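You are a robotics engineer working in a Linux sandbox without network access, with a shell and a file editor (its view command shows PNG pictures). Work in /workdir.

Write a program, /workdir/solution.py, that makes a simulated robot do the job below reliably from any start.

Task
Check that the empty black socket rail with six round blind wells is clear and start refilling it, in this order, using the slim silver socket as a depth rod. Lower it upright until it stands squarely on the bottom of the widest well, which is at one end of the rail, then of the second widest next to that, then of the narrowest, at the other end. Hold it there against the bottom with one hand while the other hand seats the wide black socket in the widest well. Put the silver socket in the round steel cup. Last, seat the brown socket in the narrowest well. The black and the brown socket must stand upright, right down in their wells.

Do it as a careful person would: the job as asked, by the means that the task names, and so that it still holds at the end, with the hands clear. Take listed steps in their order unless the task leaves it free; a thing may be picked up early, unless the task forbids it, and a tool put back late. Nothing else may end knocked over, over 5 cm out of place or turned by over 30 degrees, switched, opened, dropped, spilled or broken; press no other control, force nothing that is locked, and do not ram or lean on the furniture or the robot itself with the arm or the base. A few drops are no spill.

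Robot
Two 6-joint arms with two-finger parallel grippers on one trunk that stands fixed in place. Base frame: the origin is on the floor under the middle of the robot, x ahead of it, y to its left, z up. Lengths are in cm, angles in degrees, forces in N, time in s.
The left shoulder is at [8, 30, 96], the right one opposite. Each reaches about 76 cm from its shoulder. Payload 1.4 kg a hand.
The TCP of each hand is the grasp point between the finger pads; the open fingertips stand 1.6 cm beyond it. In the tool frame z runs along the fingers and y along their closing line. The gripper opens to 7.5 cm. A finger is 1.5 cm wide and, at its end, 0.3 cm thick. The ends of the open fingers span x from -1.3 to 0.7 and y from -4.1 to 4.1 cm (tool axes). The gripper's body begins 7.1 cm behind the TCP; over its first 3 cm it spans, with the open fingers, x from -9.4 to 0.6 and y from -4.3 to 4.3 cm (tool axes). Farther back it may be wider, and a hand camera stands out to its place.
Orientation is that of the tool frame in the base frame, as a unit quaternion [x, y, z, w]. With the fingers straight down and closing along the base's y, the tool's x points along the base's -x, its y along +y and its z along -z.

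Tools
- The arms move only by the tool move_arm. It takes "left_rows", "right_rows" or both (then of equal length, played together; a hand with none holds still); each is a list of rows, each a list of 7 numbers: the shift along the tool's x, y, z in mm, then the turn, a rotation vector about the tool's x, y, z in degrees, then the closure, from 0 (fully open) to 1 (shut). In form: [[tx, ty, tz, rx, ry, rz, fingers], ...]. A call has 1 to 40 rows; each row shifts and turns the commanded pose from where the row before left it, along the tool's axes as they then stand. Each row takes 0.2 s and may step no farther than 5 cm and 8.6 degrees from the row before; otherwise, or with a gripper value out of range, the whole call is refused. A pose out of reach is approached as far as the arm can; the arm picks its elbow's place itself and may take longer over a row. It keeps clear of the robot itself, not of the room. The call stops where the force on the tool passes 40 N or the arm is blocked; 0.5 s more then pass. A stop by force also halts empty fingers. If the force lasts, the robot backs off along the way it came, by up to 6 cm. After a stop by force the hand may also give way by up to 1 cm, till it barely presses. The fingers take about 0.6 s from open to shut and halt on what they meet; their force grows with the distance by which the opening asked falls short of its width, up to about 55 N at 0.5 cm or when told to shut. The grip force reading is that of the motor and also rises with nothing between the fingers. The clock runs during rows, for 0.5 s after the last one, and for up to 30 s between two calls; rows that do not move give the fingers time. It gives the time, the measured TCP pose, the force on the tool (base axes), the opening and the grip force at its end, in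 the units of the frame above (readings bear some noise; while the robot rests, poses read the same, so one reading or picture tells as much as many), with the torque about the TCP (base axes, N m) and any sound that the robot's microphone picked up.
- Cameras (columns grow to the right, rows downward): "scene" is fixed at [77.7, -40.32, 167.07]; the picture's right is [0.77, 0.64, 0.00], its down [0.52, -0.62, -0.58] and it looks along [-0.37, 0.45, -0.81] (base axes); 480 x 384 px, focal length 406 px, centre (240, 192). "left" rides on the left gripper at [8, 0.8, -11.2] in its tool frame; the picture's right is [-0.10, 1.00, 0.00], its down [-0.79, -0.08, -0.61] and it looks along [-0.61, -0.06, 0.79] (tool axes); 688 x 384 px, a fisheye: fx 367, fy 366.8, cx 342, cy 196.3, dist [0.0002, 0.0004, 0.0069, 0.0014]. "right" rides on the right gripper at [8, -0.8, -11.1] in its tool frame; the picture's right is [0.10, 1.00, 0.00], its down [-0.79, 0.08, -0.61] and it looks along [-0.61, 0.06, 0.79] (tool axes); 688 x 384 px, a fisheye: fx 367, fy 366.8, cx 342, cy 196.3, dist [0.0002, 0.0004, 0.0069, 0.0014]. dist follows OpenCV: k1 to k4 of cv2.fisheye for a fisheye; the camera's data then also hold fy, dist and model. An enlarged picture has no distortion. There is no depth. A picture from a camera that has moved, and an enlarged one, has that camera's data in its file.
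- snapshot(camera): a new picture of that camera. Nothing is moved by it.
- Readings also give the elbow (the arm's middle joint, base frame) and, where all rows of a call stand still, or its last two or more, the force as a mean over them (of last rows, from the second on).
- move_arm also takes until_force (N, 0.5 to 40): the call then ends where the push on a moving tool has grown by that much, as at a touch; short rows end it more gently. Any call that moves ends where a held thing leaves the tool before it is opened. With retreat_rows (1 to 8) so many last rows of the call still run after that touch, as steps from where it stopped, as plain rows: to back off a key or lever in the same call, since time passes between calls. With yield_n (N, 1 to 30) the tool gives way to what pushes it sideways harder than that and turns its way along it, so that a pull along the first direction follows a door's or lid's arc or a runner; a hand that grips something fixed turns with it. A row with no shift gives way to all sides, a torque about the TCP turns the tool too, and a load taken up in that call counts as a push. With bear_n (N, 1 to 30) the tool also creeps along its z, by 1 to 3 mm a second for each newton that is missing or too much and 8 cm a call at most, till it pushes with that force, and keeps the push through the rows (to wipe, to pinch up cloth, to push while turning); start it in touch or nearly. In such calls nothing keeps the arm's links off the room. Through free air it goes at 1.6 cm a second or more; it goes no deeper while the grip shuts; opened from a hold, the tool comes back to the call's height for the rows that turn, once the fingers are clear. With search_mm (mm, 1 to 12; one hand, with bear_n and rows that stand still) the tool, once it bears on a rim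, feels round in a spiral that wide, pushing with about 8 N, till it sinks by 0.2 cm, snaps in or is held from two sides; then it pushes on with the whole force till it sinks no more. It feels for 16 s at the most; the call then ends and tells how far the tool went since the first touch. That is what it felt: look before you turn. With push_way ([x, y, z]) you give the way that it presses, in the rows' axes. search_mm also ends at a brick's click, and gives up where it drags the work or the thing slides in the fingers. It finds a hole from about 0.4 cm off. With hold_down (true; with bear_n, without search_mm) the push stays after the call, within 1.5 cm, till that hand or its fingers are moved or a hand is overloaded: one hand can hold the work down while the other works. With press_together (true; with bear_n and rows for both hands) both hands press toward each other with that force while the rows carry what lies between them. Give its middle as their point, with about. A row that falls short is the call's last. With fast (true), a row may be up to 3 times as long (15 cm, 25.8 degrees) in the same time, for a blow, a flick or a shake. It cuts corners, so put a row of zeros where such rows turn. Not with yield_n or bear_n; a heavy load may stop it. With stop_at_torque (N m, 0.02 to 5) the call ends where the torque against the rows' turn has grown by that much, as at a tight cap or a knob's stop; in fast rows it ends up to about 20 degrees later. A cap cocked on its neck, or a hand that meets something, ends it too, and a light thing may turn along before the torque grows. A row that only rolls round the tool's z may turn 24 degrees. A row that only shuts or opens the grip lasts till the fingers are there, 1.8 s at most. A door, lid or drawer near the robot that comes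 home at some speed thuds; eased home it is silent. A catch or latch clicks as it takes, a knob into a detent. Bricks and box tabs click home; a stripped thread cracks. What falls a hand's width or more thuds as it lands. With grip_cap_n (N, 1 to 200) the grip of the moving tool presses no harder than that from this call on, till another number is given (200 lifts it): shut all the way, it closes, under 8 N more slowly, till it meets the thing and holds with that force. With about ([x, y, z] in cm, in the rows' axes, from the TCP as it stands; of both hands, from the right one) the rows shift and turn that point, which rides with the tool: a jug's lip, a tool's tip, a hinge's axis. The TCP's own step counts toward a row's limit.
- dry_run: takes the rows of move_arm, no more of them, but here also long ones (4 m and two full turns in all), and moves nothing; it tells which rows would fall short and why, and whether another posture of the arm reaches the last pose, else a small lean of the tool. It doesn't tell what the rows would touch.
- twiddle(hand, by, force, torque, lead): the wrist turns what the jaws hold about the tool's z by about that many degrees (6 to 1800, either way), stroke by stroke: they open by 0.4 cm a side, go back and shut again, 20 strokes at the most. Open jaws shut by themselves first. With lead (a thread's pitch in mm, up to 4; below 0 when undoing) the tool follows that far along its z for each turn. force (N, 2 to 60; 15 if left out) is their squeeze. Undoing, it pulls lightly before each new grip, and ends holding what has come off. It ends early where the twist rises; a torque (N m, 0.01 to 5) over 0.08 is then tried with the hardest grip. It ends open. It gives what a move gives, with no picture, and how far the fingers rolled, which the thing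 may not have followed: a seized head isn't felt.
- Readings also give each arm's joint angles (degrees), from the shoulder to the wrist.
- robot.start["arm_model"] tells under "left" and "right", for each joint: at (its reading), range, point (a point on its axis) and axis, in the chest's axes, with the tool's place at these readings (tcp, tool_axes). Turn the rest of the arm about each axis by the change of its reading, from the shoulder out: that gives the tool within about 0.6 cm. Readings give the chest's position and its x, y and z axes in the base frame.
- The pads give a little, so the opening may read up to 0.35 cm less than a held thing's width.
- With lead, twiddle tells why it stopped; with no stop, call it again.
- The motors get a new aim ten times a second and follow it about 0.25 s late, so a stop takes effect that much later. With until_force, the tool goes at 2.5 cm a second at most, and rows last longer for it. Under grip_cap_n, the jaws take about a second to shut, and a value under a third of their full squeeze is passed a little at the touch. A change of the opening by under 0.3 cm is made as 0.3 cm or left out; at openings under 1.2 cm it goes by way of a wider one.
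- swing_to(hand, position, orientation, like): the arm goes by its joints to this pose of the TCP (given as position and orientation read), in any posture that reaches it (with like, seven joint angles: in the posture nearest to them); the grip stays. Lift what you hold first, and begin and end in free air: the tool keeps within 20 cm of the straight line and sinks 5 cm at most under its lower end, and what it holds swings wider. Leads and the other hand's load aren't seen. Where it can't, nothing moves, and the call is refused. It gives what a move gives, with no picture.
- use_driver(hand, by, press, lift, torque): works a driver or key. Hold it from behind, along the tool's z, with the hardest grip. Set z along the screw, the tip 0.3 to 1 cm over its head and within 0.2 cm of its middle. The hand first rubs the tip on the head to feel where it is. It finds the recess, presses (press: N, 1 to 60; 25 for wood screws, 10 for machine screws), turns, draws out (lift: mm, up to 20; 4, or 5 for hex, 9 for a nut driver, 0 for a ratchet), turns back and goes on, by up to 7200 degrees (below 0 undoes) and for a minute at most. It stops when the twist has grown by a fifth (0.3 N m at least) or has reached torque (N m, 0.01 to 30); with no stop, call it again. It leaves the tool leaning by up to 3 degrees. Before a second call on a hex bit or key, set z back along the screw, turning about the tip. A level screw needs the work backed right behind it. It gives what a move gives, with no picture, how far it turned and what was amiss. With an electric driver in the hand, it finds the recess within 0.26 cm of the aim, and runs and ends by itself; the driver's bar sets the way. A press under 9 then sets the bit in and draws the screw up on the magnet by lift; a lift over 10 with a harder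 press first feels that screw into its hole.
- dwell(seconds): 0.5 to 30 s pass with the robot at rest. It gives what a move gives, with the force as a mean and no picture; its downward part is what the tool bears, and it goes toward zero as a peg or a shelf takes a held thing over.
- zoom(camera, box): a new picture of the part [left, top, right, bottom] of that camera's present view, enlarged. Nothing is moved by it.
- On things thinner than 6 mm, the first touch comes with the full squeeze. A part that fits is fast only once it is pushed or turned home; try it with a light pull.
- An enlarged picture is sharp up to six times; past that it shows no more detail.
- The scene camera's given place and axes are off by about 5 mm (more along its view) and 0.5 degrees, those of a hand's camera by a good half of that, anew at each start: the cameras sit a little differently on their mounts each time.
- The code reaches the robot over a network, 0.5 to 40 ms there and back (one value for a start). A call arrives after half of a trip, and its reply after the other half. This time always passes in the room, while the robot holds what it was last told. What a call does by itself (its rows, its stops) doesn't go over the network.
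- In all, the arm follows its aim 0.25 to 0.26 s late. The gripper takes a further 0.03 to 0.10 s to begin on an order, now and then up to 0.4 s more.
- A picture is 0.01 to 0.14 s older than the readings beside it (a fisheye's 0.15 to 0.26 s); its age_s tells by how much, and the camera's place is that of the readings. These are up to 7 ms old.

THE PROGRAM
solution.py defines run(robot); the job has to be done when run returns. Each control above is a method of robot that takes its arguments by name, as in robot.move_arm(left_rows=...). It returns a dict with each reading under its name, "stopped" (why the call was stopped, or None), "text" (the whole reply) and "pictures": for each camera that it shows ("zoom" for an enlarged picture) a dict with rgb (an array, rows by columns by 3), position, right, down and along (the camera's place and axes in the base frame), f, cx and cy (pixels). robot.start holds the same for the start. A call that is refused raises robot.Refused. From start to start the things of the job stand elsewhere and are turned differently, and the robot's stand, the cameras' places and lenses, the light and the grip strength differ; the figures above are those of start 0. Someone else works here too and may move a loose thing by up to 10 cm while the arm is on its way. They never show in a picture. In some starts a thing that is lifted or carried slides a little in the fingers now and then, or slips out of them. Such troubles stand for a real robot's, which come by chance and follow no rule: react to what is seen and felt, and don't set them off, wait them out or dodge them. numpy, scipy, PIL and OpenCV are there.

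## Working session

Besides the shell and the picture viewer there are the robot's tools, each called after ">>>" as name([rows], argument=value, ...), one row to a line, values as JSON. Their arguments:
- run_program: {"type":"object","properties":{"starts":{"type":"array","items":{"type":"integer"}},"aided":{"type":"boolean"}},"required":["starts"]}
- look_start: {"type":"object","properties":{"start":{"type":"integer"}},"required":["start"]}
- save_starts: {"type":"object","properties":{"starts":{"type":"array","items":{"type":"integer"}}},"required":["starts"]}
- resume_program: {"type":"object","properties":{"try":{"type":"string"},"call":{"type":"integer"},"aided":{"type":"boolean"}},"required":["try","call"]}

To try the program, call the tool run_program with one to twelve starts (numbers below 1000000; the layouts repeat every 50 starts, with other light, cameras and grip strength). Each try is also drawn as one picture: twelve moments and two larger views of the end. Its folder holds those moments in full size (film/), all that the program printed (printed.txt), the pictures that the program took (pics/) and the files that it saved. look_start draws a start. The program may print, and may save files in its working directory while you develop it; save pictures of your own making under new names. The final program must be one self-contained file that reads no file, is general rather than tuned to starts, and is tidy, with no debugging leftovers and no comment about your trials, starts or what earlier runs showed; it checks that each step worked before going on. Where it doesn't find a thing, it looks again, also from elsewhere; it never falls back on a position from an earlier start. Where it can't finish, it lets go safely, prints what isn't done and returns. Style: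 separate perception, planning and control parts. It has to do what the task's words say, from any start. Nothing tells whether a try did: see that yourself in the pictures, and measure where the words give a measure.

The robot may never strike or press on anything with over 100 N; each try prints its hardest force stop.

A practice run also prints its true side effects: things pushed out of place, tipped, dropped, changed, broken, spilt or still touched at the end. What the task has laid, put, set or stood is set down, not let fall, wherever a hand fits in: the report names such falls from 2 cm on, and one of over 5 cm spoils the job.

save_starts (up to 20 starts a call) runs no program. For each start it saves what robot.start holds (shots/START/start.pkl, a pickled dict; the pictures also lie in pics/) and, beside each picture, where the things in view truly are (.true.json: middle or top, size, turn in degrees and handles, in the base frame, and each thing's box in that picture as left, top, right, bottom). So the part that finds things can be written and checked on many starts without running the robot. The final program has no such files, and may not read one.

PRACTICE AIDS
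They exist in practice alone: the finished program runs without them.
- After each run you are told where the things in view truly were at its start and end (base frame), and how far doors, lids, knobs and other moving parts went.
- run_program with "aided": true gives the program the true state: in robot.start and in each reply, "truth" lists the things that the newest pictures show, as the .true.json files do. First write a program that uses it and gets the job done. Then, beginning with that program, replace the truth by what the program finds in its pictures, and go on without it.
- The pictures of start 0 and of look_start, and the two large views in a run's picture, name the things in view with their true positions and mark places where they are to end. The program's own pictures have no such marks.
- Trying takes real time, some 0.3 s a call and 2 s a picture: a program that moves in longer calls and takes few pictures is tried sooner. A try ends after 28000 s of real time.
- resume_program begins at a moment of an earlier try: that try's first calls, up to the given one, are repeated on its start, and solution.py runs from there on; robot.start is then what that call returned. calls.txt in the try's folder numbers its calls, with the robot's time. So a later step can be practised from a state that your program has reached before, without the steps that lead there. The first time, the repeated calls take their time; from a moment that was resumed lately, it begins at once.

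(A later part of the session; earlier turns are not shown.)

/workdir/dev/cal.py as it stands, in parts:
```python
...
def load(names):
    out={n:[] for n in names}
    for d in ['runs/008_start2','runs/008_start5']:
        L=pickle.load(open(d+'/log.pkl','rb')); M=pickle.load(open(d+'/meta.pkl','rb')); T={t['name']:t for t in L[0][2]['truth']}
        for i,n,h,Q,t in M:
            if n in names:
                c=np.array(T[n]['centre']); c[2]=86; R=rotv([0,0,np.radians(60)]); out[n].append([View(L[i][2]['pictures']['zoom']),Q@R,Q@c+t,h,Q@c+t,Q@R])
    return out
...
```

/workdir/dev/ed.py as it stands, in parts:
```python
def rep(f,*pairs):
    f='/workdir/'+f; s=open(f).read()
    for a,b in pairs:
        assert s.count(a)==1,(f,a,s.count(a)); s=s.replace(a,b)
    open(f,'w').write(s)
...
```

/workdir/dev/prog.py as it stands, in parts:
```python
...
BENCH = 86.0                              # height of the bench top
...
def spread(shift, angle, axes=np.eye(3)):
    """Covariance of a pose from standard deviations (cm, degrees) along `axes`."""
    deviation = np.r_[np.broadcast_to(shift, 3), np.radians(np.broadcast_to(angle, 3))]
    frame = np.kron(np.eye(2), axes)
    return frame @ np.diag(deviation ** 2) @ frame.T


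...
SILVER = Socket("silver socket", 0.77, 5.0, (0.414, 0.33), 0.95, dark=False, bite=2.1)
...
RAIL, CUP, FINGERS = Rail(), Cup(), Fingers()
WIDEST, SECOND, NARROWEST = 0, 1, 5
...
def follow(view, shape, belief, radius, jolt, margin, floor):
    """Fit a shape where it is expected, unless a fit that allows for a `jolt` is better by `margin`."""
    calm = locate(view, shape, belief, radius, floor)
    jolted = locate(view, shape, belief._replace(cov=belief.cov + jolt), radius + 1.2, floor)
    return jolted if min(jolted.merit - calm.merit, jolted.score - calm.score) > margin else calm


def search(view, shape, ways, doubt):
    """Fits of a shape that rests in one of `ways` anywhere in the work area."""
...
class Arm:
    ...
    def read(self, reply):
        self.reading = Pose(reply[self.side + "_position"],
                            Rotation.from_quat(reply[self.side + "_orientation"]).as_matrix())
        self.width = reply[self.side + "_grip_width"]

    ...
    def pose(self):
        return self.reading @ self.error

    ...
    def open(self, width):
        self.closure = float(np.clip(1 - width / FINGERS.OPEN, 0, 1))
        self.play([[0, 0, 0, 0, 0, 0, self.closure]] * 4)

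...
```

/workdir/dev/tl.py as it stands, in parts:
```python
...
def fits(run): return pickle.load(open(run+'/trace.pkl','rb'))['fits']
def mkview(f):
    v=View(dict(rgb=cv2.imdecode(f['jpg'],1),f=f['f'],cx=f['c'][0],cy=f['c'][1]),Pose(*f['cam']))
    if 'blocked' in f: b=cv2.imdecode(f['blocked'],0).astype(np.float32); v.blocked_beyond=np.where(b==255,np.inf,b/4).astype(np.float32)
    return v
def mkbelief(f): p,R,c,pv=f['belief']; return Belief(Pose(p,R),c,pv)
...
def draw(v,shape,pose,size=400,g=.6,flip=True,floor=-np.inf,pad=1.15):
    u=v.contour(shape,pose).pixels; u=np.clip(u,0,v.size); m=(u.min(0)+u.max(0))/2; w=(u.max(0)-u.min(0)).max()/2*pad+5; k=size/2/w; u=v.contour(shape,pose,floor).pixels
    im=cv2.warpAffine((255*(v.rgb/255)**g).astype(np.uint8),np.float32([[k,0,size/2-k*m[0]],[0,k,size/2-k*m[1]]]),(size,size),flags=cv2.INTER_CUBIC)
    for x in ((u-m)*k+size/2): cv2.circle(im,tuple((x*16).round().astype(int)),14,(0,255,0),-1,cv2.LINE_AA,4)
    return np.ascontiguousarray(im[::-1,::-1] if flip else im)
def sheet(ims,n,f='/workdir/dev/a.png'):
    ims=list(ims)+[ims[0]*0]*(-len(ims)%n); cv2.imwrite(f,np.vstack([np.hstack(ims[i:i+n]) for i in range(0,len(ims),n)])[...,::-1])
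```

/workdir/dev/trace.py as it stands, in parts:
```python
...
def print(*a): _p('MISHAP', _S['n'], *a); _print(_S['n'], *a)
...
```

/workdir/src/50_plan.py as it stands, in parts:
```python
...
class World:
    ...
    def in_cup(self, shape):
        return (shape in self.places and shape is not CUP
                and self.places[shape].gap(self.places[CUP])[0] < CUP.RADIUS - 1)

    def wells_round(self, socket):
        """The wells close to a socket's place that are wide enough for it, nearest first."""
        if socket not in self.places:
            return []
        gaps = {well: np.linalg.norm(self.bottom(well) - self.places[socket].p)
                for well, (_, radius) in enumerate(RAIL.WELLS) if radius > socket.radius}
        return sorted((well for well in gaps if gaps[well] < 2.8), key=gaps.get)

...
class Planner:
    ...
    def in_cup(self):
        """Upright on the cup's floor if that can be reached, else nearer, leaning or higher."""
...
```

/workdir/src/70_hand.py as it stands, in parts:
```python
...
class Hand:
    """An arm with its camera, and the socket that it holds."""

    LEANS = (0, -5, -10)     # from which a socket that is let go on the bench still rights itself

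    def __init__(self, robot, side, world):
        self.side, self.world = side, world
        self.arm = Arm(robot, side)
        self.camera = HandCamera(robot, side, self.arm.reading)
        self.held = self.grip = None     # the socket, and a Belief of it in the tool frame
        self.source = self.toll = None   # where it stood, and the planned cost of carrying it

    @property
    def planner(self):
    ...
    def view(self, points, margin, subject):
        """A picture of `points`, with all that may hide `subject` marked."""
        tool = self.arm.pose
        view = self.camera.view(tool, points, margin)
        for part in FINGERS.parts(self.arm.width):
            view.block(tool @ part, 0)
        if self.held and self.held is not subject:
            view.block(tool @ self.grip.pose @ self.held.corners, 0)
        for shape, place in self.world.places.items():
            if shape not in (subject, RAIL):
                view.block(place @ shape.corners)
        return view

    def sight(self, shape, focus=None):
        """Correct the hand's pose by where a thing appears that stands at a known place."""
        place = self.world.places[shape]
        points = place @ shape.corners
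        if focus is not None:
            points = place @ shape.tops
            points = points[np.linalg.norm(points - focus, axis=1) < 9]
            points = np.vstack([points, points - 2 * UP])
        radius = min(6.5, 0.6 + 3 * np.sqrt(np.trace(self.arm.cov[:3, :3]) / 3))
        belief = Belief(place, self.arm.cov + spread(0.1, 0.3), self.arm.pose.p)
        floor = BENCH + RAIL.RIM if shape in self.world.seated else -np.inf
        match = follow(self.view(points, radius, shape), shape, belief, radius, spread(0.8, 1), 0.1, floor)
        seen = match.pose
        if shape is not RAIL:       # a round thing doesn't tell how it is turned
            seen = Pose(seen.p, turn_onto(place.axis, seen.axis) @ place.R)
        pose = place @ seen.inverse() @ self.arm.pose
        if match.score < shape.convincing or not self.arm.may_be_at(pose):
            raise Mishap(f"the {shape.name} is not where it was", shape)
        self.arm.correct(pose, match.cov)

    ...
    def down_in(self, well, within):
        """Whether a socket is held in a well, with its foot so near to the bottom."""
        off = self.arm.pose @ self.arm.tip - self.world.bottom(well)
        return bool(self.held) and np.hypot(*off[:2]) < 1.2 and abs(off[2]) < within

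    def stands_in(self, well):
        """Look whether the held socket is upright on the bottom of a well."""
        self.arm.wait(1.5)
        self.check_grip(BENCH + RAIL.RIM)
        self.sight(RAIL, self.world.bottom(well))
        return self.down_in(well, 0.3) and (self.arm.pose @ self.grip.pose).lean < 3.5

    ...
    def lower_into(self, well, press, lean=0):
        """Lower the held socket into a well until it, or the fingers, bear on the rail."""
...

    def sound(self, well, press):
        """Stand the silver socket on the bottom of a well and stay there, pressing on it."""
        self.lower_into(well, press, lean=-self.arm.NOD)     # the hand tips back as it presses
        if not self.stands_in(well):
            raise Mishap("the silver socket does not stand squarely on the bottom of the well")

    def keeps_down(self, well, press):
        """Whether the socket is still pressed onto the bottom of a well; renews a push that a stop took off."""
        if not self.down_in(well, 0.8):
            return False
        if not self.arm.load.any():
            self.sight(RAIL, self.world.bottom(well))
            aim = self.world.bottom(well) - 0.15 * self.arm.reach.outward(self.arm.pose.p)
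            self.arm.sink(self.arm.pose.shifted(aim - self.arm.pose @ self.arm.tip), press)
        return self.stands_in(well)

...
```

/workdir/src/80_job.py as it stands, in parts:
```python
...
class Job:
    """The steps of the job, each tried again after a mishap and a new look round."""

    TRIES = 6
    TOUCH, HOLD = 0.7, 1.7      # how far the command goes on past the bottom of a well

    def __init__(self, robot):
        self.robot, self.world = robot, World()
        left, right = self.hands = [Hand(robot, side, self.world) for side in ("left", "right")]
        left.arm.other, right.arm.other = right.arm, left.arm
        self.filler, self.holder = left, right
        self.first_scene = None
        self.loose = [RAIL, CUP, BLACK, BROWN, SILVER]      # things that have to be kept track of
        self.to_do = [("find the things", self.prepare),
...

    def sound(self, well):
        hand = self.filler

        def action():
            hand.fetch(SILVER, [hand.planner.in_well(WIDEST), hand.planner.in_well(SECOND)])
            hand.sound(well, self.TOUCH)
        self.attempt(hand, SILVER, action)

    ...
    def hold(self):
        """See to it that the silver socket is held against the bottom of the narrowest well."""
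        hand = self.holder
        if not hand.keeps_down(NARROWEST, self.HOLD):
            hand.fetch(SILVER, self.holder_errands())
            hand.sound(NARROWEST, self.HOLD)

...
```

View /workdir/dev/a.png

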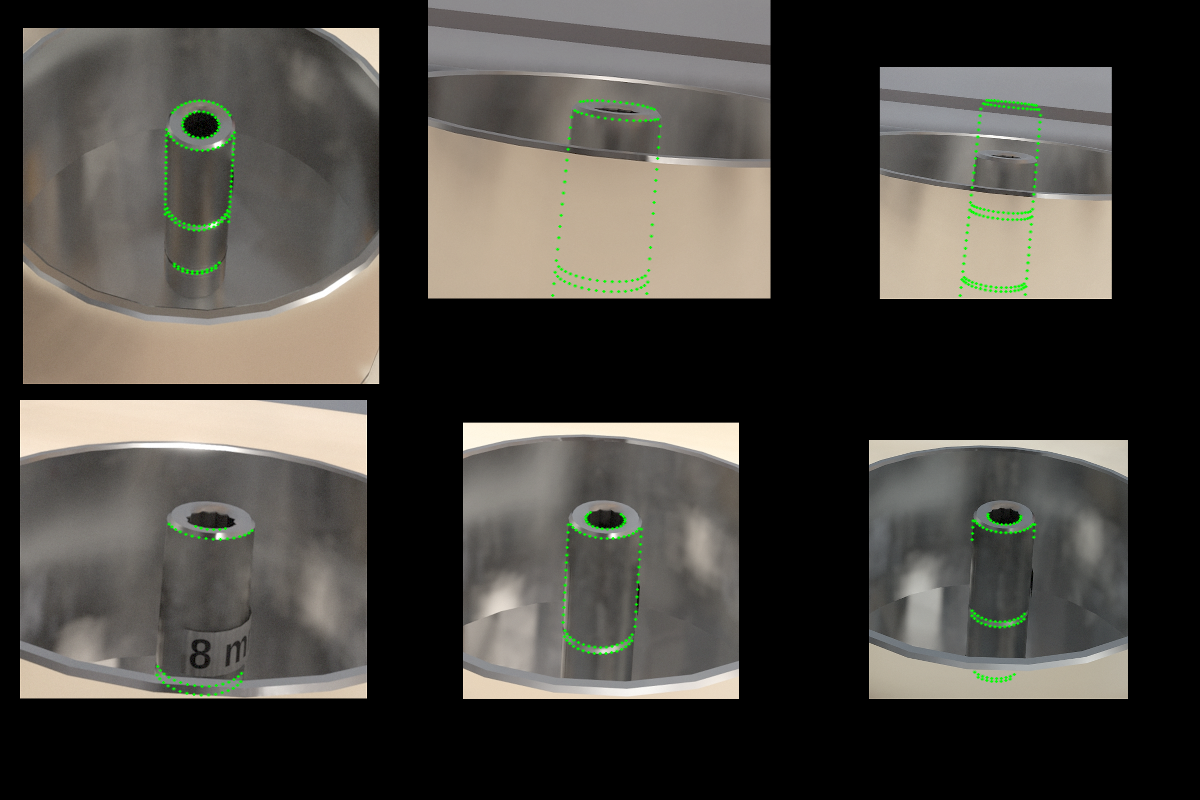

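```bash
cd /workdir && python3 - <<'E'
import pickle, numpy as np
np.set_printoptions(suppress=True,precision=2,linewidth=200)
for s,a,b in ((158,47,62),(158,95,109),(166,81,95),(166,118,133)):
    print('==',s)
    for n,name,kw,o in pickle.load(open(f'runs/028_start{s}/trace.pkl','rb'))['moves']:
        if a<=n<=b:
            rows=np.array(kw.get('left_rows',[[0]*7]))
            print(n,name,rows[:,:6].sum(0),o['left_position'],o['left_ft_force'],o['left_joint angles'])
E
```

```text
== 158
47 move_arm [ 4.46 -0.32  3.81  0.53 -1.19  0.58] [65.9, 6.69, 95.91] [8.3, -4.2, 0.6] [21.0, 50.4, 0.0, 51.3, 24.7, 89.3, 1.2]
50 move_arm [ 2.29  0.59  3.12  0.01 -0.59  0.13] [66.03, 6.57, 95.84] [7.6, -3.0, 1.0] [21.0, 50.2, 0.0, 52.5, 23.0, 89.2, 1.2]
51 move_arm [ 3.05  1.12  1.78 -0.05 -0.2   0.12] [66.0, 6.66, 95.17] [8.5, -2.8, 0.0] [21.0, 49.6, 0.0, 55.2, 20.5, 89.2, 0.7]
52 move_arm [ 2.81  0.44  2.1  -0.02 -0.03 -0.12] [66.11, 6.64, 95.18] [4.9, -2.6, -0.2] [21.0, 49.6, 0.0, 55.4, 20.0, 89.2, 0.7]
53 move_arm [ 3.3   0.29  1.27 -0.05  0.15 -0.11] [65.94, 6.75, 94.44] [7.7, -2.9, -0.1] [21.0, 49.3, 0.0, 57.3, 18.7, 89.2, 0.7]
54 move_arm [ 2.42 -0.05  2.7  -0.02 -0.03 -0.12] [65.95, 6.76, 94.43] [0.1, -1.9, -0.4] [20.9, 49.3, 0.0, 57.5, 18.4, 89.2, 0.7]
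55 move_arm [ 3.53 -0.03  0.8  -0.02  0.45 -0.09] [65.98, 6.72, 94.35] [6.7, -2.5, 0.5] [20.9, 49.3, 0.0, 57.7, 18.1, 89.2, 0.8]
56 move_arm [ 3.59  0.06  0.71 -0.04  0.48 -0.07] [65.84, 6.77, 93.97] [2.1, -0.1, -0.8] [21.0, 49.3, 0.0, 58.3, 17.9, 89.3, 0.9]
57 move_arm [ 1.92  0.11  3.46 -0.01 -0.15 -0.05] [65.88, 6.74, 94.02] [-3.6, 1.7, -0.9] [21.0, 49.3, 0.0, 58.4, 17.7, 89.3, 0.9]
58 move_arm [ 3.42  0.12  1.02 -0.01  0.37 -0.05] [65.98, 6.7, 93.97] [0.6, -0.3, 0.1] [21.0, 49.4, 0.0, 58.6, 17.1, 89.3, 0.9]
59 move_arm [ 3.59  0.13  0.74 -0.01  0.49 -0.01] [65.86, 6.73, 93.85] [-1.3, 0.5, -0.3] [21.0, 49.4, 0.0, 58.6, 17.5, 89.3, 0.9]
60 dwell [0 0 0 0 0 0] [65.86, 6.73, 93.85] [-0.5, 1.2, -0.3] [21.0, 49.4, 0.0, 58.6, 17.5, 89.3, 0.9]
== 158
95 move_arm [2.89 0.52 1.9  0.   0.12 0.04] [65.91, 6.79, 95.31] [3.3, -1.3, 0.7] [20.9, 49.0, 0.0, 56.0, 20.1, 89.4, 1.0]
96 move_arm [ 2.47 -0.3   2.61 -0.01 -0.03  0.06] [66.07, 6.72, 95.44] [3.2, 0.0, 0.7] [21.0, 49.1, 0.0, 56.0, 19.5, 89.4, 1.0]
97 move_arm [ 3.27 -0.25  1.35  0.04  0.18  0.08] [66.0, 6.74, 94.82] [2.8, -1.1, 0.9] [21.0, 49.2, 0.0, 57.1, 18.7, 89.4, 1.0]
98 move_arm [ 2.93 -0.19  1.9   0.02  0.05  0.1 ] [65.89, 6.7, 94.43] [2.3, -0.3, 1.1] [21.0, 49.2, 0.0, 57.7, 18.3, 89.2, 1.0]
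99 move_arm [ 2.51  0.45  2.54 -0.09 -0.07  0.05] [66.05, 6.65, 94.43] [1.8, -1.2, 1.0] [21.0, 49.3, 0.0, 57.9, 17.6, 89.2, 1.0]
100 move_arm [ 3.85  0.14  0.35 -0.03  0.5   0.03] [65.98, 6.69, 94.11] [0.9, -0.4, 0.8] [21.0, 49.3, 0.0, 58.3, 17.3, 89.4, 1.0]
101 move_arm [ 2.9   0.23  1.96 -0.01 -0.    0.06] [65.96, 6.7, 93.83] [2.0, -1.0, 0.9] [21.0, 49.4, 0.0, 58.8, 17.0, 89.4, 1.0]
102 move_arm [ 2.8   0.21  2.1  -0.01 -0.    0.06] [65.86, 6.7, 93.49] [-6.4, 2.0, -0.5] [21.1, 49.4, 0.0, 59.4, 16.5, 89.4, 0.7]
103 move_arm [ 2.36  0.46  2.79 -0.08 -0.16 -0.15] [66.1, 6.75, 93.57] [-4.6, 1.1, 0.4] [20.9, 49.5, 0.0, 59.4, 15.8, 89.4, 0.7]
104 move_arm [ 3.88 -0.22  0.35  0.    0.51 -0.07] [66.16, 6.56, 93.42] [5.2, -2.2, 2.1] [21.1, 49.6, 0.0, 59.9, 14.8, 89.4, 0.7]
105 move_arm [ 4.08  0.28  0.04 -0.03  0.64 -0.1 ] [66.17, 6.57, 93.41] [5.3, -2.2, 3.0] [21.1, 49.4, 0.0, 60.4, 14.3, 89.4, 0.8]
106 dwell [0 0 0 0 0 0] [66.17, 6.57, 93.41] [5.7, -2.1, 3.6] [21.1, 49.4, 0.0, 60.4, 14.3, 89.4, 0.8]
== 166
83 move_arm [ 2.43  0.13  2.56  0.02  0.03 -0.01] [59.63, 13.36, 94.61] [5.9, -1.2, 0.3] [17.4, 45.0, 0.0, 54.1, 45.5, 89.3, -4.6]
84 move_arm [ 1.93  0.2   2.96 -0.   -0.09  0.01] [59.66, 13.4, 94.2] [7.1, -2.0, 1.2] [17.3, 45.0, 0.0, 54.9, 44.7, 89.3, -4.6]
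85 move_arm [ 2.01 -0.19  2.88 -0.   -0.09  0.01] [59.72, 13.36, 93.72] [8.9, -2.8, 1.7] [17.3, 45.0, 0.0, 56.1, 43.5, 89.2, -4.6]
86 move_arm [ 2.46 -0.06  2.54 -0.   -0.09  0.01] [59.59, 13.42, 93.34] [6.8, -2.3, 0.8] [17.3, 44.8, 0.0, 57.3, 42.7, 89.2, -4.6]
87 move_arm [ 1.53 -0.15  3.25  0.04 -0.16 -0.01] [59.7, 13.34, 93.13] [5.9, -1.4, 0.2] [17.4, 44.4, 0.0, 58.7, 41.0, 89.3, -4.6]
88 move_arm [ 2.48  0.13  2.5   0.04  0.14 -0.01] [59.66, 13.39, 92.67] [7.2, -1.3, 0.9] [17.3, 44.3, 0.0, 59.8, 40.1, 89.3, -4.6]
89 move_arm [ 2.09 -0.12  2.79  0.03  0.08 -0.01] [59.62, 13.39, 92.3] [7.3, -2.6, 0.3] [17.3, 44.2, 0.0, 60.8, 39.2, 89.3, -4.6]
90 move_arm [ 1.85 -0.    2.97  0.03  0.08 -0.01] [59.58, 13.4, 92.23] [-2.1, -0.2, -1.6] [17.3, 44.2, 0.0, 61.0, 39.1, 89.3, -4.6]
91 move_arm [ 3.11 -0.17  1.95  0.02  0.48 -0.  ] [59.56, 13.39, 92.22] [-3.4, 0.5, -1.0] [17.4, 44.2, 0.0, 61.0, 39.1, 89.2, -4.6]
92 move_arm [ 3.06 -0.12  2.01  0.05  0.47 -0.01] [59.6, 13.4, 92.23] [3.9, -0.9, 0.8] [17.3, 44.3, 0.0, 60.9, 39.1, 89.2, -4.6]
93 dwell [0 0 0 0 0 0] [59.6, 13.4, 92.22] [4.4, -0.7, 0.6] [17.3, 44.3, 0.0, 60.9, 39.1, 89.2, -4.6]
== 166
119 move_arm [ 2.47  0.65  2.53 -0.    0.24 -0.03] [59.66, 13.5, 94.41] [0.8, 0.1, 1.5] [17.2, 44.8, 0.0, 54.8, 44.9, 89.2, -4.6]
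120 move_arm [ 1.73  0.17  3.07 -0.01 -0.   -0.08] [59.78, 13.49, 94.32] [0.8, -0.3, 1.7] [17.2, 44.9, 0.0, 55.0, 44.4, 89.2, -4.6]
121 move_arm [ 2.52 -0.11  2.48  0.03  0.13 -0.05] [59.76, 13.52, 93.93] [0.8, -0.8, 1.1] [17.2, 45.0, 0.0, 55.7, 43.8, 89.2, -4.6]
122 move_arm [ 2.3  -0.26  2.65  0.02  0.05 -0.03] [59.62, 13.52, 93.11] [1.9, -0.9, 1.0] [17.2, 45.1, 0.0, 57.2, 42.7, 89.2, -4.6]
123 move_arm [ 1.36  0.17  3.36 -0.03 -0.23 -0.01] [59.8, 13.45, 92.98] [1.9, -1.0, 1.2] [17.2, 45.1, 0.0, 57.6, 41.9, 89.2, -4.6]
124 move_arm [ 2.69  0.13  2.4   0.05 -0.06 -0.05] [59.64, 13.58, 92.27] [2.0, -0.5, 0.7] [17.2, 45.2, 0.0, 58.9, 41.0, 89.2, -4.6]
125 move_arm [ 1.35 -0.33  3.36 -0.03 -0.23 -0.01] [59.82, 13.53, 92.25] [2.5, -1.5, 0.1] [17.1, 45.2, 0.0, 59.1, 40.4, 88.9, -4.6]
126 move_arm [ 3.54 -0.37  1.7  -0.03  0.4  -0.  ] [59.75, 13.49, 91.85] [5.3, -1.5, 2.4] [17.1, 45.2, 0.0, 60.0, 39.6, 89.0, -4.6]
127 move_arm [ 2.27  0.06  2.7  -0.13 -0.09 -0.05] [59.91, 13.48, 91.8] [6.3, -2.0, 3.5] [17.1, 44.9, 0.0, 60.9, 38.3, 89.0, -4.6]
128 move_arm [ 3.79 -0.33  1.51 -0.    0.57 -0.02] [59.9, 13.48, 91.78] [5.5, -2.2, 3.5] [17.1, 44.5, 0.0, 61.6, 37.7, 89.0, -4.6]
129 move_arm [ 3.75 -0.32  1.56 -0.02  0.65 -0.01] [59.9, 13.48, 91.75] [4.4, -1.4, 4.1] [17.1, 44.6, 0.0, 61.6, 37.6, 89.0, -4.6]
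130 dwell [0 0 0 0 0 0] [59.91, 13.48, 91.75] [3.5, -1.4, 3.5] [17.1, 44.5, 0.0, 61.7, 37.6, 89.0, -4.6]
```

```bash
cd /workdir && python3 - <<'E'
import pickle, numpy as np, glob, re, collections
np.set_printoptions(suppress=True,precision=2,linewidth=200)
rows=[]
for run in sorted(glob.glob('runs/02[0-9]_*')):
    try: L=open(run+'/trace.txt').read().split('\n'); mv=pickle.load(open(run+'/trace.pkl','rb'))['moves']
    except Exception: continue
    for i,l in enumerate(L):
        m=re.match(r'\s*(\d+) END sound (\w+) .* rel \[(.*?)\] silver',l)
        if not m or 'sight' not in L[i-1] or 'sink' not in ' '.join(L[i-3:i]): continue
        n,side=int(m[1]),m[2]; rel=np.array(m[3].split(),float)
        tipz=float(re.search(r'tipz ([\d.]+)',L[i-1])[1])
        ms=[x for x in mv if x[0]<=n][-9:]
        fz=[x[3][side+'_ft_force'][2] for x in ms]; z=[x[3][side+'_position'][2] for x in ms]
        rows.append((run[5:],side,rel[2],tipz-86.4,fz,z,'EXC' in l))
print(len(rows))
for side in ('left','right'):
    R=[r for r in rows if r[1]==side]
    print(side,collections.Counter(round(r[2],1) for r in R))
    ok=[r for r in R if abs(r[2]-.4)<.05]
    print(' est height pct',np.percentile([r[3] for r in ok],[0,1,5,50,95,99,100]))
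    print(' fz end pct',np.percentile([r[4][-1] for r in ok],[0,1,5,25,50,95,100]))
    print(' fz rise pct',np.percentile([r[4][-1]-np.median(r[4][:4]) for r in ok],[0,1,5,25,50,95,100]))
    for r in R:
        if abs(r[2]-.4)>.05 or r[4][-1]-np.median(r[4][:4])<1.0: print('  ',r[0],r[2],round(r[3],2),np.array(r[4]),np.diff(r[5]),r[6])
E
```

```text
215
left Counter({np.float64(0.4): 140, np.float64(0.5): 2, np.float64(0.8): 2})
 est height pct [-0.09 -0.08 -0.08 -0.01  0.01  0.03  0.04]
 fz end pct [-1.2  -1.06 -0.51  0.9   2.    3.6   5.  ]
 fz rise pct [-2.1  -1.66 -1.05  0.2   1.    2.95  4.6 ]
   020_start33 0.4 0.0 [ 0.5  0.4  0.5  1.   1.1 -0.1  2.1  1.1  1.1] [-1.14  0.   -0.56 -0.47 -0.01 -0.03 -0.02  0.  ] False
   020_start33 0.4 0.0 [ 0.2 -0.7  1.7  0.1  0.4  1.9  2.8 -0.1 -0.5] [-0.7  -0.11 -0.37 -0.58 -0.06 -0.03 -0.04  0.  ] False
   020_start35 0.4 -0.01 [1.8 1.3 1.1 1.3 2.6 2.6 3.3 0.7 0.1] [-0.29 -0.46 -0.03 -0.52 -0.02 -0.02 -0.05  0.01] False
   020_start36 0.4 0.0 [ 0.5  0.6 -0.8  0.8  0.1  0.5  0.5 -0.9  0.4] [-1.16 -0.73 -0.78 -0.62 -0.12 -0.02 -0.02  0.  ] False
   020_start36 0.4 0.0 [-0.4  1.7  0.3  0.9  1.7  3.1  0.4  2.   0.9] [ 0.05 -0.97 -0.11 -0.33 -0.02 -0.03 -0.06  0.  ] False
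   020_start37 0.4 0.02 [-0.3 -0.3 -0.9  0.9  0.9 -0.1 -0.6 -0.4 -0.8] [-0.08 -0.6   0.11 -0.21 -0.05 -0.02  0.01  0.  ] False
   020_start37 0.4 0.0 [-1.3  1.8  1.2  0.8  2.3 -0.2  0.7  2.5  1.3] [-0.15 -0.32 -0.15 -0.5  -0.1   0.04 -0.02  0.  ] False
   020_start39 0.4 -0.01 [0.6 1.1 1.6 0.6 0.2 1.5 2.7 2.4 1.1] [-0.33 -0.27 -0.39 -0.65 -0.04  0.   -0.04  0.  ] False
   020_start51 0.4 -0.07 [ 1.5  0.9  1.7  0.  -1.   0.8  0.8  0.1  0.8] [-0.88 -0.24 -0.64 -0.88 -0.01 -0.01 -0.03  0.  ] False
   020_start54 0.4 -0.07 [1.6 1.2 0.6 0.9 0.5 1.  0.6 1.3 0.3] [-0.35 -0.72 -0.18 -0.64 -0.04 -0.03 -0.01 -0.01] False
   020_start54 0.4 -0.06 [1.7 1.2 2.3 1.6 0.1 2.2 1.3 2.1 2.1] [-0.27 -0.45 -0.33 -0.82  0.06 -0.11  0.03  0.  ] False
   020_start57 0.4 -0.01 [ 0.5  0.  -0.6  0.3  1.2 -1.4 -0.6  0.4  0.5] [-0.58 -0.42 -0.01 -0.38 -0.02 -0.01 -0.03 -0.01] False
   020_start57 0.4 -0.07 [1.7 0.9 1.2 1.  1.1 1.7 2.1 2.4 1.8] [-0.33 -0.56 -0.32 -0.22 -0.07  0.01 -0.01  0.  ] False
   020_start67 0.4 -0.07 [1.2 0.2 0.1 2.4 2.4 1.8 0.2 1.5 0.9] [-0.51 -0.1  -0.33 -0.22 -0.16  0.   -0.01  0.  ] False
   020_start67 0.4 -0.06 [1.8 0.5 2.2 0.9 0.4 1.  2.1 2.  1.3] [-0.66 -0.1  -0.65 -0.37 -0.09 -0.07 -0.01  0.01] False
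   024_start101 0.4 -0.05 [-1.4  0.9  0.6 -0.8  1.1  1.   1.6 -1.2 -0.6] [-1.47 -0.97 -0.69 -0.73 -0.03 -0.01 -0.01  0.  ] False
   024_start101 0.4 -0.09 [-0.5  0.6  0.3  0.6 -0.3 -0.8 -0.6  0.2 -0.6] [-0.69 -0.17 -0.42 -0.44 -0.12 -0.03 -0.01  0.  ] False
   024_start102 0.4 0.01 [ 0.8  0.8  1.2  0.  -1.4  0.5  0.8  0.8  1.1] [-0.19 -0.42 -0.31 -0.16 -0.04 -0.01 -0.03  0.  ] False
   024_start104 0.4 -0.07 [2.1 1.2 1.4 0.8 1.  0.9 2.4 2.1 1.1] [-0.76 -0.23 -0.25 -0.42 -0.12 -0.04 -0.01 -0.01] False
   024_start108 0.4 -0.08 [1.  1.9 2.2 1.4 0.9 2.8 2.5 2.8 2. ] [-0.05 -0.43 -0.34 -0.4  -0.03  0.   -0.02  0.01] False
   024_start111 0.4 -0.05 [1.4 1.6 1.3 1.7 0.9 1.4 2.  2.6 1.4] [-0.45 -0.37 -0.19 -0.28  0.   -0.03 -0.01  0.  ] False
   024_start111 0.4 -0.07 [2.  1.6 1.1 3.  2.4 2.5 1.8 1.6 1.5] [-0.43 -0.32 -0.4  -0.32 -0.05 -0.02 -0.03  0.  ] False
   024_start112 0.4 -0.01 [-0.5  1.3  1.   1.5  3.3  1.5  3.1  0.9  1.2] [-0.05 -0.5  -0.12 -0.23 -0.04 -0.01 -0.02  0.  ] False
   024_start117 0.4 -0.06 [0.3 1.1 1.  1.5 1.7 2.2 0.9 2.4 1.4] [-0.12 -0.5  -0.14 -0.54 -0.01 -0.01 -0.01  0.  ] False
   024_start119 0.4 -0.08 [ 2.6  1.5 -0.3  1.6  1.9  2.2  1.2  3.   1.8] [-0.18 -0.83 -0.07 -0.18 -0.01 -0.01  0.   -0.01] False
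   024_start125 0.4 0.01 [ 0.   0.8  0.4 -0.3 -0.1  0.8 -1.5  1.5  1. ] [-0.33 -0.38 -0.13 -0.56  0.02 -0.09 -0.01  0.  ] False
   024_start132 0.4 -0.06 [ 1.5  1.   0.9  1.3 -1.2  2.2 -1.2  0.7  1.5] [-0.44 -0.1  -0.4  -0.54 -0.07 -0.15 -0.05  0.  ] False
   025_start103 0.4 0.03 [-1.9  0.3 -0.6  0.1  0.5 -0.7 -1.2 -0.8 -0.3] [-0.17 -0.05 -0.02 -0.21  0.   -0.09 -0.03  0.  ] False
   025_start105 0.5 0.06 [ 0.9  0.4  0.9  0.6  0.3  1.5 -1.5 -1.4 -1.4] [-0.82 -0.7  -0.61 -0.35 -0.03 -0.03  0.02  0.  ] False
   025_start105 0.4 0.0 [ 0.7  0.5  0.6  1.  -0.2 -0.1 -1.5  1.7  0.7] [-0.49 -0.41 -0.47 -0.52  0.03 -0.15 -0.08  0.  ] False
   025_start106 0.4 -0.01 [0.6 1.7 0.7 1.2 0.1 0.1 0.8 1.6 0.3] [-0.48 -0.25 -0.23 -0.41 -0.06 -0.02 -0.02  0.  ] False
   025_start107 0.4 -0.01 [ 1.3 -1.6 -0.2  0.9  2.1  2.4  0.8  1.3  0.2] [-0.72 -0.28 -0.19 -0.35 -0.01 -0.02  0.    0.  ] False
   025_start109 0.4 0.0 [ 2.   0.   0.3  0.8  0.4  1.4  2.  -0.4 -0.2] [-0.74 -0.33 -0.31 -0.27 -0.02 -0.05 -0.02  0.01] False
   025_start113 0.4 -0.03 [-0.2 -0.9  0.  -0.4 -0.4  0.8 -0.1  0.5  0.3] [-0.17 -0.12 -0.33 -0.18  0.03 -0.04 -0.04  0.  ] False
   025_start113 0.4 -0.05 [1.  1.  1.2 1.5 1.7 1.5 1.3 2.2 1.5] [-0.37 -0.4  -0.45 -0.29 -0.15  0.01 -0.01  0.  ] False
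   025_start114 0.4 -0.07 [1.  0.7 0.9 1.7 1.1 1.5 2.2 2.4 1.6] [-0.47 -0.73  0.09 -0.26 -0.09 -0.02 -0.01  0.  ] False
   025_start114 0.4 -0.06 [0.8 0.9 1.6 2.3 0.5 0.7 1.6 2.  0.9] [-0.42 -0.15 -0.39 -0.4   0.02 -0.16 -0.01 -0.04] False
   025_start115 0.4 0.0 [ 0.3 -0.5  0.8  1.   1.2  0.5  0.6  2.1  1.4] [-0.12 -0.23 -0.13 -0.35 -0.02 -0.02 -0.01  0.  ] False
   025_start118 0.4 0.0 [ 0.4  0.2  0.4 -0.2 -0.2  0.7  1.   1.4  0.9] [-0.04 -0.33 -0.53 -0.2  -0.08 -0.02 -0.02  0.  ] False
   025_start118 0.4 -0.01 [0.5 1.1 0.4 1.4 0.5 2.5 2.6 1.5 1.5] [-0.42 -0.33 -0.59 -0.34 -0.14  0.03 -0.02  0.  ] False
   026_start120 0.4 -0.04 [1.1 1.6 0.  2.  1.5 2.6 2.1 2.4 1.9] [-0.48 -0.27 -0.38 -0.34 -0.04 -0.01  0.    0.  ] False
   026_start121 0.4 0.01 [ 1.1 -0.3  0.5  1.5  0.6  1.4  1.3 -1.3 -1. ] [-0.23  0.05 -0.59 -0.4  -0.02 -0.13 -0.03  0.  ] False
   026_start123 0.4 -0.07 [0.9 0.6 1.7 1.8 0.7 2.  0.5 0.7 0.6] [-0.47 -0.67 -0.2  -0.18 -0.04 -0.03 -0.01  0.  ] False
   026_start127 0.4 -0.07 [ 0.6  1.2  2.3  1.8 -0.3  2.4  1.7  2.1  2.3] [-0.28 -0.4  -0.2  -0.2   0.   -0.02 -0.01  0.  ] False
   026_start127 0.4 -0.05 [0.6 1.9 1.3 1.6 1.3 1.9 2.  2.7 2. ] [-0.36 -0.35 -0.27 -0.31  0.   -0.06  0.01  0.  ] False
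   026_start131 0.4 -0.08 [1.5 0.2 1.4 1.3 1.9 1.5 1.9 2.4 1.9] [-0.57 -0.44 -0.41 -0.28 -0.01 -0.01  0.    0.01] False
   027_start135 0.4 0.04 [ 0.7  1.1  1.   0.2  0.5 -0.4  0.   0.3  0.2] [-0.25 -0.33 -0.04 -0.67 -0.12 -0.1  -0.01  0.  ] False
   027_start135 0.4 -0.01 [ 0.9  0.1  0.7  0.6 -2.1 -0.9 -1.  -0.5 -0.7] [-0.18 -0.47 -0.1  -0.5   0.11 -0.1  -0.07  0.  ] False
   027_start136 0.4 0.0 [ 0.6  1.4  0.4  1.5  0.7  0.2  0.6 -1.2 -0.3] [-0.46 -0.5  -0.64 -0.58 -0.16 -0.03 -0.03  0.  ] False
   027_start136 0.4 0.0 [-1.1  0.8  0.9  2.1  1.5  0.6  1.4  0.6  0. ] [-0.21 -0.48 -0.64 -0.33 -0.03 -0.04 -0.02  0.  ] False
   027_start137 0.4 -0.01 [1.1 1.8 1.2 2.2 0.8 1.9 2.  0.8 1.7] [-0.45 -0.65 -0.39 -0.49 -0.03 -0.05 -0.02  0.  ] False
   027_start138 0.4 0.0 [ 1.1  0.3  1.1 -0.2  1.2  1.7  0.5  1.1  1.6] [-0.56 -0.16 -0.16 -0.3   0.   -0.03 -0.01  0.  ] False
   027_start138 0.4 -0.01 [ 0.2  0.8  0.8  1.  -0.3  1.3  1.6  0.5  1.5] [-0.58 -0.21 -0.41 -0.27 -0.01 -0.02 -0.02  0.  ] False
   027_start139 0.4 -0.01 [1.5 1.2 1.2 1.3 1.8 1.6 3.5 0.2 0.1] [-1.1  -0.49 -0.25 -0.28  0.   -0.01 -0.02  0.  ] False
   027_start150 0.4 -0.01 [-0.2 -0.6  0.8  0.6  0.8  2.7  0.5  1.5  0.5] [-0.27 -0.45 -0.46 -0.19 -0.01 -0.03 -0.02  0.01] False
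   027_start152 0.4 0.01 [ 1.8  0.6 -0.2  0.9  0.   2.   1.7  0.4  0.5] [-0.43 -0.29 -0.02 -0.18 -0.01 -0.03 -0.01  0.  ] False
   027_start152 0.4 -0.01 [-0.2 -0.7  0.8 -1.3  0.8  2.8  1.5  0.2 -1.2] [-0.38 -0.03 -0.31 -0.2  -0.02 -0.02 -0.03  0.  ] False
   027_start153 0.4 0.0 [-0.1  0.1 -1.7  0.1 -0.2  1.5  1.8  1.9  0.4] [-0.51  0.02 -0.13 -0.25 -0.02 -0.02 -0.02  0.  ] False
   027_start154 0.4 -0.07 [-0.8  0.5  0.5  0.  -0.2  0.1  1.5  0.8  1.2] [ 0.   -0.06 -0.43 -0.3  -0.07 -0.02  0.   -0.01] False
   027_start154 0.4 -0.07 [-0.3 -1.2 -0.5  2.6 -0.2  0.5  0.5  0.8  0. ] [-0.5  -0.47  0.06 -0.92 -0.01 -0.06  0.02  0.  ] False
   027_start155 0.4 0.01 [-1.   1.5  0.9  1.1  1.2  0.4  1.2 -1.1 -1.1] [-0.23 -0.9  -0.08 -0.65  0.01 -0.06 -0.04  0.03] False
   028_start157 0.4 -0.01 [0.7 0.3 0.7 1.6 1.3 2.4 1.3 0.7 0.8] [-0.29 -0.22 -0.15 -0.33 -0.05 -0.01 -0.04  0.01] False
   028_start158 0.8 0.39 [-0.2 -0.1 -0.4  0.5 -0.8 -0.9  0.1 -0.3 -0.3] [-0.74 -0.01 -0.08 -0.38  0.05 -0.05 -0.12  0.  ] True
   028_start158 0.4 -0.07 [-0.1  2.   1.9  2.   2.   1.4  0.5  2.7  2.7] [-0.38 -0.22 -0.24 -0.49 -0.78 -0.01  0.02  0.  ] False
   028_start160 0.4 -0.07 [0.  0.7 1.1 1.1 1.7 1.4 3.2 1.9 1.7] [ 0.01 -0.25 -0.37 -0.2  -0.11  0.   -0.03  0.  ] False
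   028_start163 0.4 -0.06 [ 1.   2.1  0.5  0.7 -0.2  3.5  2.3  0.8  0.5] [-0.28 -0.7  -0.06 -0.45  0.01 -0.01 -0.03  0.  ] False
   028_start164 0.4 -0.07 [ 1.1  1.5  2.1  1.9  0.7  1.7 -0.3  2.3  2.2] [-0.54 -0.43 -0.11 -0.48 -0.14 -0.08 -0.01  0.  ] False
   028_start165 0.5 0.16 [-0.6 -0.2  0.6 -0.1  0.6  0.  -1.4 -0.1 -0.5] [-0.39 -0.12 -0.35 -0.27 -0.11 -0.12 -0.07 -0.01] False
   028_start165 0.4 0.0 [ 1.2  0.9  0.4  0.3 -0.4  0.   0.1  1.5  1.6] [-0.43 -0.44 -0.06 -0.31 -0.01 -0.02 -0.04  0.  ] False
   028_start166 0.4 0.01 [ 1.   0.8  1.1  1.1  0.6  1.1  0.2 -0.1 -0.4] [-0.69  0.05 -0.48 -0.59 -0.03 -0.06 -0.02  0.  ] False
   028_start166 0.8 0.36 [ 1.7  0.8  0.2  0.9  0.3 -1.6 -1.   0.8  0.6] [-0.38 -0.21 -0.46 -0.37 -0.07 -0.01  0.01 -0.01] True
   028_start167 0.4 -0.06 [ 1.1  0.9 -0.5  1.5  2.   1.7  2.  -0.3  0.9] [-0.12 -0.76 -0.02 -0.24  0.03 -0.04 -0.04  0.  ] False
   028_start167 0.4 -0.06 [1.1 1.1 1.3 2.2 2.4 0.5 2.2 1.3 0.4] [-0.61 -0.29 -0.35 -0.33  0.   -0.01 -0.02  0.01] False
right Counter({np.float64(0.4): 71})
 est height pct [-0.08 -0.08 -0.08 -0.05  0.06  0.11  0.11]
 fz end pct [0.4  0.4  1.3  2.55 3.3  5.95 7.2 ]
 fz rise pct [-0.45 -0.06  0.4   1.    1.8   3.95  5.85]
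   020_start36 0.4 -0.07 [1.5 0.7 2.7 1.9 2.9 1.8 4.  3.1 2.6] [-0.18 -0.01 -0.02  0.   -0.04 -0.01  0.    0.  ] False
   020_start54 0.4 -0.04 [ 0.1  0.5  0.7 -0.7  0.5  0.7  2.1  0.6  0.4] [-0.4  -0.12 -0.03 -0.03 -0.02  0.   -0.03  0.  ] False
   024_start104 0.4 -0.04 [-0.1  1.1  1.3  1.9  1.5  2.6  0.7  1.7  2.1] [-0.57 -0.02 -0.02 -0.01 -0.03 -0.02 -0.03  0.  ] False
   024_start119 0.4 -0.08 [2.4 1.9 1.2 3.3 2.2 3.4 4.  1.8 2.9] [-0.26 -0.01 -0.03 -0.01 -0.02 -0.01 -0.03  0.  ] False
   024_start129 0.4 -0.08 [1.8 1.1 2.  2.3 2.7 2.9 2.3 1.7 2.2] [-0.3  -0.13  0.   -0.03 -0.01  0.   -0.02  0.  ] False
   025_start109 0.4 -0.01 [0.7 3.  2.4 3.1 5.3 5.  6.3 4.2 3.2] [-0.45 -0.05 -0.02 -0.02 -0.03 -0.02 -0.03  0.  ] False
   025_start114 0.4 -0.05 [1.2 0.8 1.3 0.8 0.9 2.1 1.6 1.9 1.2] [-0.62 -0.08 -0.02 -0.02 -0.02 -0.04 -0.01  0.  ] False
   025_start115 0.4 -0.08 [0.7 1.  1.9 1.7 2.6 3.8 2.  2.5 1.9] [-0.31 -0.04 -0.02  0.01 -0.02 -0.01 -0.04  0.  ] False
   025_start116 0.4 0.11 [ 1.3 -0.4  0.6  2.1  2.4  1.3  0.4  1.2  1.5] [-0.19 -0.04 -0.02 -0.01 -0.03 -0.05  0.    0.  ] False
   026_start107 0.4 -0.05 [1.2 1.3 3.  2.5 1.1 2.4 2.3 2.9 2.5] [-0.28 -0.06 -0.01 -0.02 -0.01 -0.02 -0.01  0.  ] False
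   026_start122 0.4 -0.07 [2.6 1.5 1.9 2.  3.  3.  3.5 2.5 2.6] [-0.39 -0.01 -0.04 -0.02 -0.02 -0.02 -0.01  0.  ] False
   026_start123 0.4 -0.07 [2.9 1.7 1.3 2.3 2.3 2.8 2.5 2.3 2.9] [-0.21 -0.06  0.   -0.02 -0.01 -0.02 -0.01  0.  ] False
   026_start124 0.4 -0.07 [0.7 0.5 1.1 1.6 1.6 1.8 3.2 2.8 1.9] [-0.45 -0.15 -0.11 -0.01 -0.02 -0.01 -0.02  0.  ] False
   027_start136 0.4 -0.05 [1.2 1.5 0.1 1.8 2.8 3.4 3.3 2.8 2.1] [-0.33 -0.04  0.01 -0.01  0.   -0.02 -0.04  0.  ] False
   027_start138 0.4 -0.05 [0.7 0.5 1.7 1.  0.7 1.2 0.9 0.2 0.4] [-0.23  0.   -0.03 -0.02 -0.04  0.    0.    0.  ] False
   027_start153 0.4 0.02 [0.4 1.4 2.6 0.8 0.4 1.5 2.  0.6 2. ] [-0.25 -0.02 -0.02 -0.04 -0.02 -0.02  0.    0.  ] False
   028_start161 0.4 -0.07 [0.9 2.6 2.  3.  2.  0.1 3.  3.3 3.1] [-0.32 -0.03 -0.03 -0.01  0.    0.   -0.04  0.  ] False
   028_start164 0.4 -0.04 [ 1.2  0.8  0.7  3.2  0.6 -0.4  1.5  0.5  1.5] [-0.83 -0.03 -0.02 -0.01 -0.05 -0.02 -0.02  0.  ] False
```

```bash
cd /workdir && python3 - <<'E'
import sys; sys.path.insert(0,'dev')
from tl import *
ims=[]
for s in range(156,168):
    run=f'runs/028_start{s}'
    n=[int(l.split()[0]) for l in open(run+'/trace.txt') if 'END put_in_cup' in l][0]
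    f=[f for f in fits(run) if f['kind']=='sight' and f['shape']=='silver socket' and f['n']<=n][-1]
    v=mkview(f); v.blocked_beyond[v.blocked_beyond>0]=np.inf
    b=mkbelief(f); b=b._replace(cov=b.cov-spread(0.8,1)); r=f['radius']-1.2
    out=[]
    for fl in (3.5,4.0,4.5):
        m=follow(v,SILVER,b,r,spread(.8,1),.1,BENCH+fl); out.append(f'{m.score:.2f}/{m.share:.2f} {m.pose.p-b.pose.p}')
        if fl==4.0: ims.append(draw(v,SILVER,m.pose,size=300,pad=1.5,floor=BENCH+fl))
    print(s,round(r,2),out)
sheet(ims,4)
E
```

```text
156 1.78 ['0.80/0.49 [ 0.022 -0.013  0.27 ]', '0.80/0.46 [ 0.032 -0.019  0.265]', '0.80/0.42 [ 0.046 -0.004  0.254]']
157 1.81 ['0.48/0.35 [ 0.121 -0.028  0.272]', '0.55/0.31 [ 0.12  -0.028  0.272]', '0.64/0.26 [ 0.121 -0.028  0.272]']
158 1.71 ['0.40/0.34 [0.236 0.039 0.171]', '0.47/0.29 [0.234 0.032 0.172]', '0.87/0.26 [0.211 0.031 0.341]']
159 1.8 ['0.87/0.49 [0.045 0.008 0.315]', '0.88/0.46 [0.031 0.013 0.323]', '0.90/0.42 [0.052 0.031 0.308]']
160 1.78 ['0.93/0.49 [-0.079 -0.102  0.277]', '0.95/0.46 [-0.093 -0.109  0.284]', '0.96/0.42 [-0.081 -0.108  0.279]']
161 1.97 ['0.77/0.49 [-0.063 -0.139  0.274]', '0.78/0.46 [-0.06  -0.133  0.273]', '0.80/0.42 [-0.054 -0.132  0.271]']
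162 1.72 ['0.88/0.50 [-0.184 -0.133  0.475]', '0.89/0.47 [-0.161 -0.132  0.464]', '0.91/0.43 [-0.15  -0.132  0.458]']
163 1.72 ['0.90/0.49 [-0.179 -0.043  0.304]', '0.91/0.46 [-0.177 -0.032  0.303]', '0.92/0.42 [-0.152 -0.038  0.293]']
164 1.83 ['0.89/0.49 [-0.15   0.018  0.339]', '0.91/0.46 [-0.169  0.02   0.349]', '0.92/0.42 [-0.184  0.021  0.356]']
165 1.78 ['0.92/0.49 [-0.166 -0.036  0.323]', '0.92/0.46 [-0.157 -0.035  0.319]', '0.93/0.42 [-0.171 -0.04   0.326]']
166 1.72 ['0.91/0.49 [-0.128 -0.09   0.375]', '0.91/0.46 [-0.112 -0.088  0.368]', '0.93/0.42 [-0.086 -0.082  0.356]']
167 1.75 ['0.90/0.49 [-0.08  -0.102  0.281]', '0.91/0.46 [-0.079 -0.098  0.281]', '0.90/0.42 [-0.072 -0.096  0.278]']
```

View /workdir/dev/a.png

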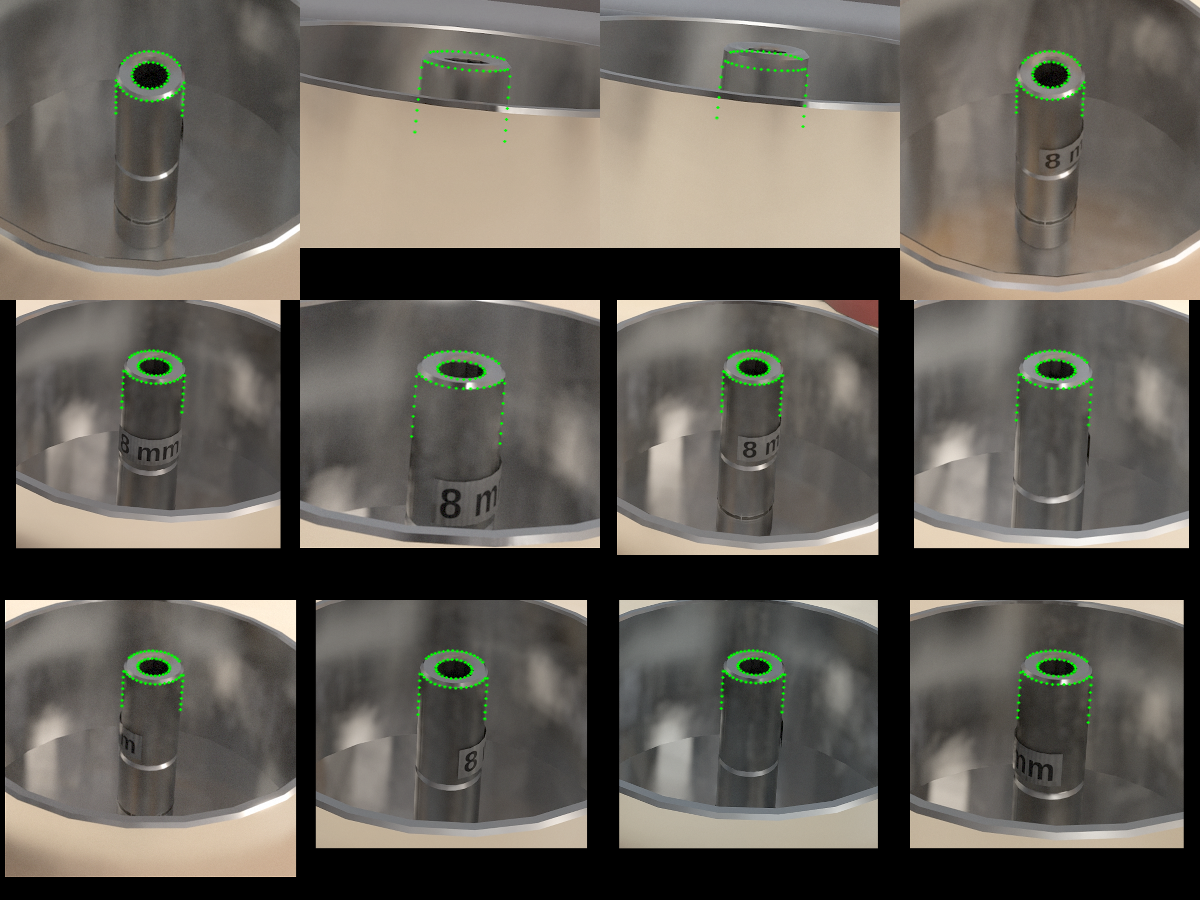

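```bash
cd /workdir && python3 - <<'E'
import sys; sys.path.insert(0,'dev')
from ed import *
rep('src/50_plan.py',
('''    def wells_round(self, socket):''','''    def hidden_below(self, shape):
        """The height up to which the walls of a well, or of the cup, may hide a thing."""
        if shape in self.seated:
            return BENCH + RAIL.RIM
        return BENCH + CUP.RIM - 0.5 if self.in_cup(shape) else -np.inf

    def wells_round(self, socket):'''))
rep('src/70_hand.py',
('''still rights itself
''','''still rights itself
    PRESS = 1.7              # how far the command goes on past the bottom of a well that is sounded
'''),
('''            if shape not in (subject, RAIL):
''','''            if shape not in (subject, RAIL) and not (shape is CUP and self.world.in_cup(subject)):
'''),
('''        floor = BENCH + RAIL.RIM if shape in self.world.seated else -np.inf
        match = follow(self.view(points, radius, shape), shape, belief, radius, spread(0.8, 1), 0.1, floor)
''','''        view, floor = self.view(points, radius, shape), self.world.hidden_below(shape)
        match = follow(view, shape, belief, radius, spread(0.8, 1), 0.1, floor)
'''),
('self.down_in(well, 0.3)','self.down_in(well, 0.2)'),
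('def sound(self, well, press):','def sound(self, well):'),
('self.lower_into(well, press, lean=','self.lower_into(well, self.PRESS, lean='),
('def keeps_down(self, well, press):','def keeps_down(self, well):'),
('self.arm.pose @ self.arm.tip), press)','self.arm.pose @ self.arm.tip), self.PRESS)'))
rep('src/80_job.py',
('''    TOUCH, HOLD = 0.7, 1.7      # how far the command goes on past the bottom of a well
''',''),
('hand.sound(well, self.TOUCH)','hand.sound(well)'),
('hand.keeps_down(NARROWEST, self.HOLD)','hand.keeps_down(NARROWEST)'),
('hand.sound(NARROWEST, self.HOLD)','hand.sound(NARROWEST)'))
E
dev/build.sh; awk 'length>110{print FILENAME": "FNR": "length}' src/*.py; python3 -m pyflakes dev/prog.py 2>&1 | head
```

```text
1591 dev/prog.py
src/30_view.py: 137: 111
src/50_plan.py: 123: 113
src/50_plan.py: 222: 113
src/70_hand.py: 107: 112
src/70_hand.py: 152: 113
src/70_hand.py: 290: 112
python3.13: No module named pyflakes
```

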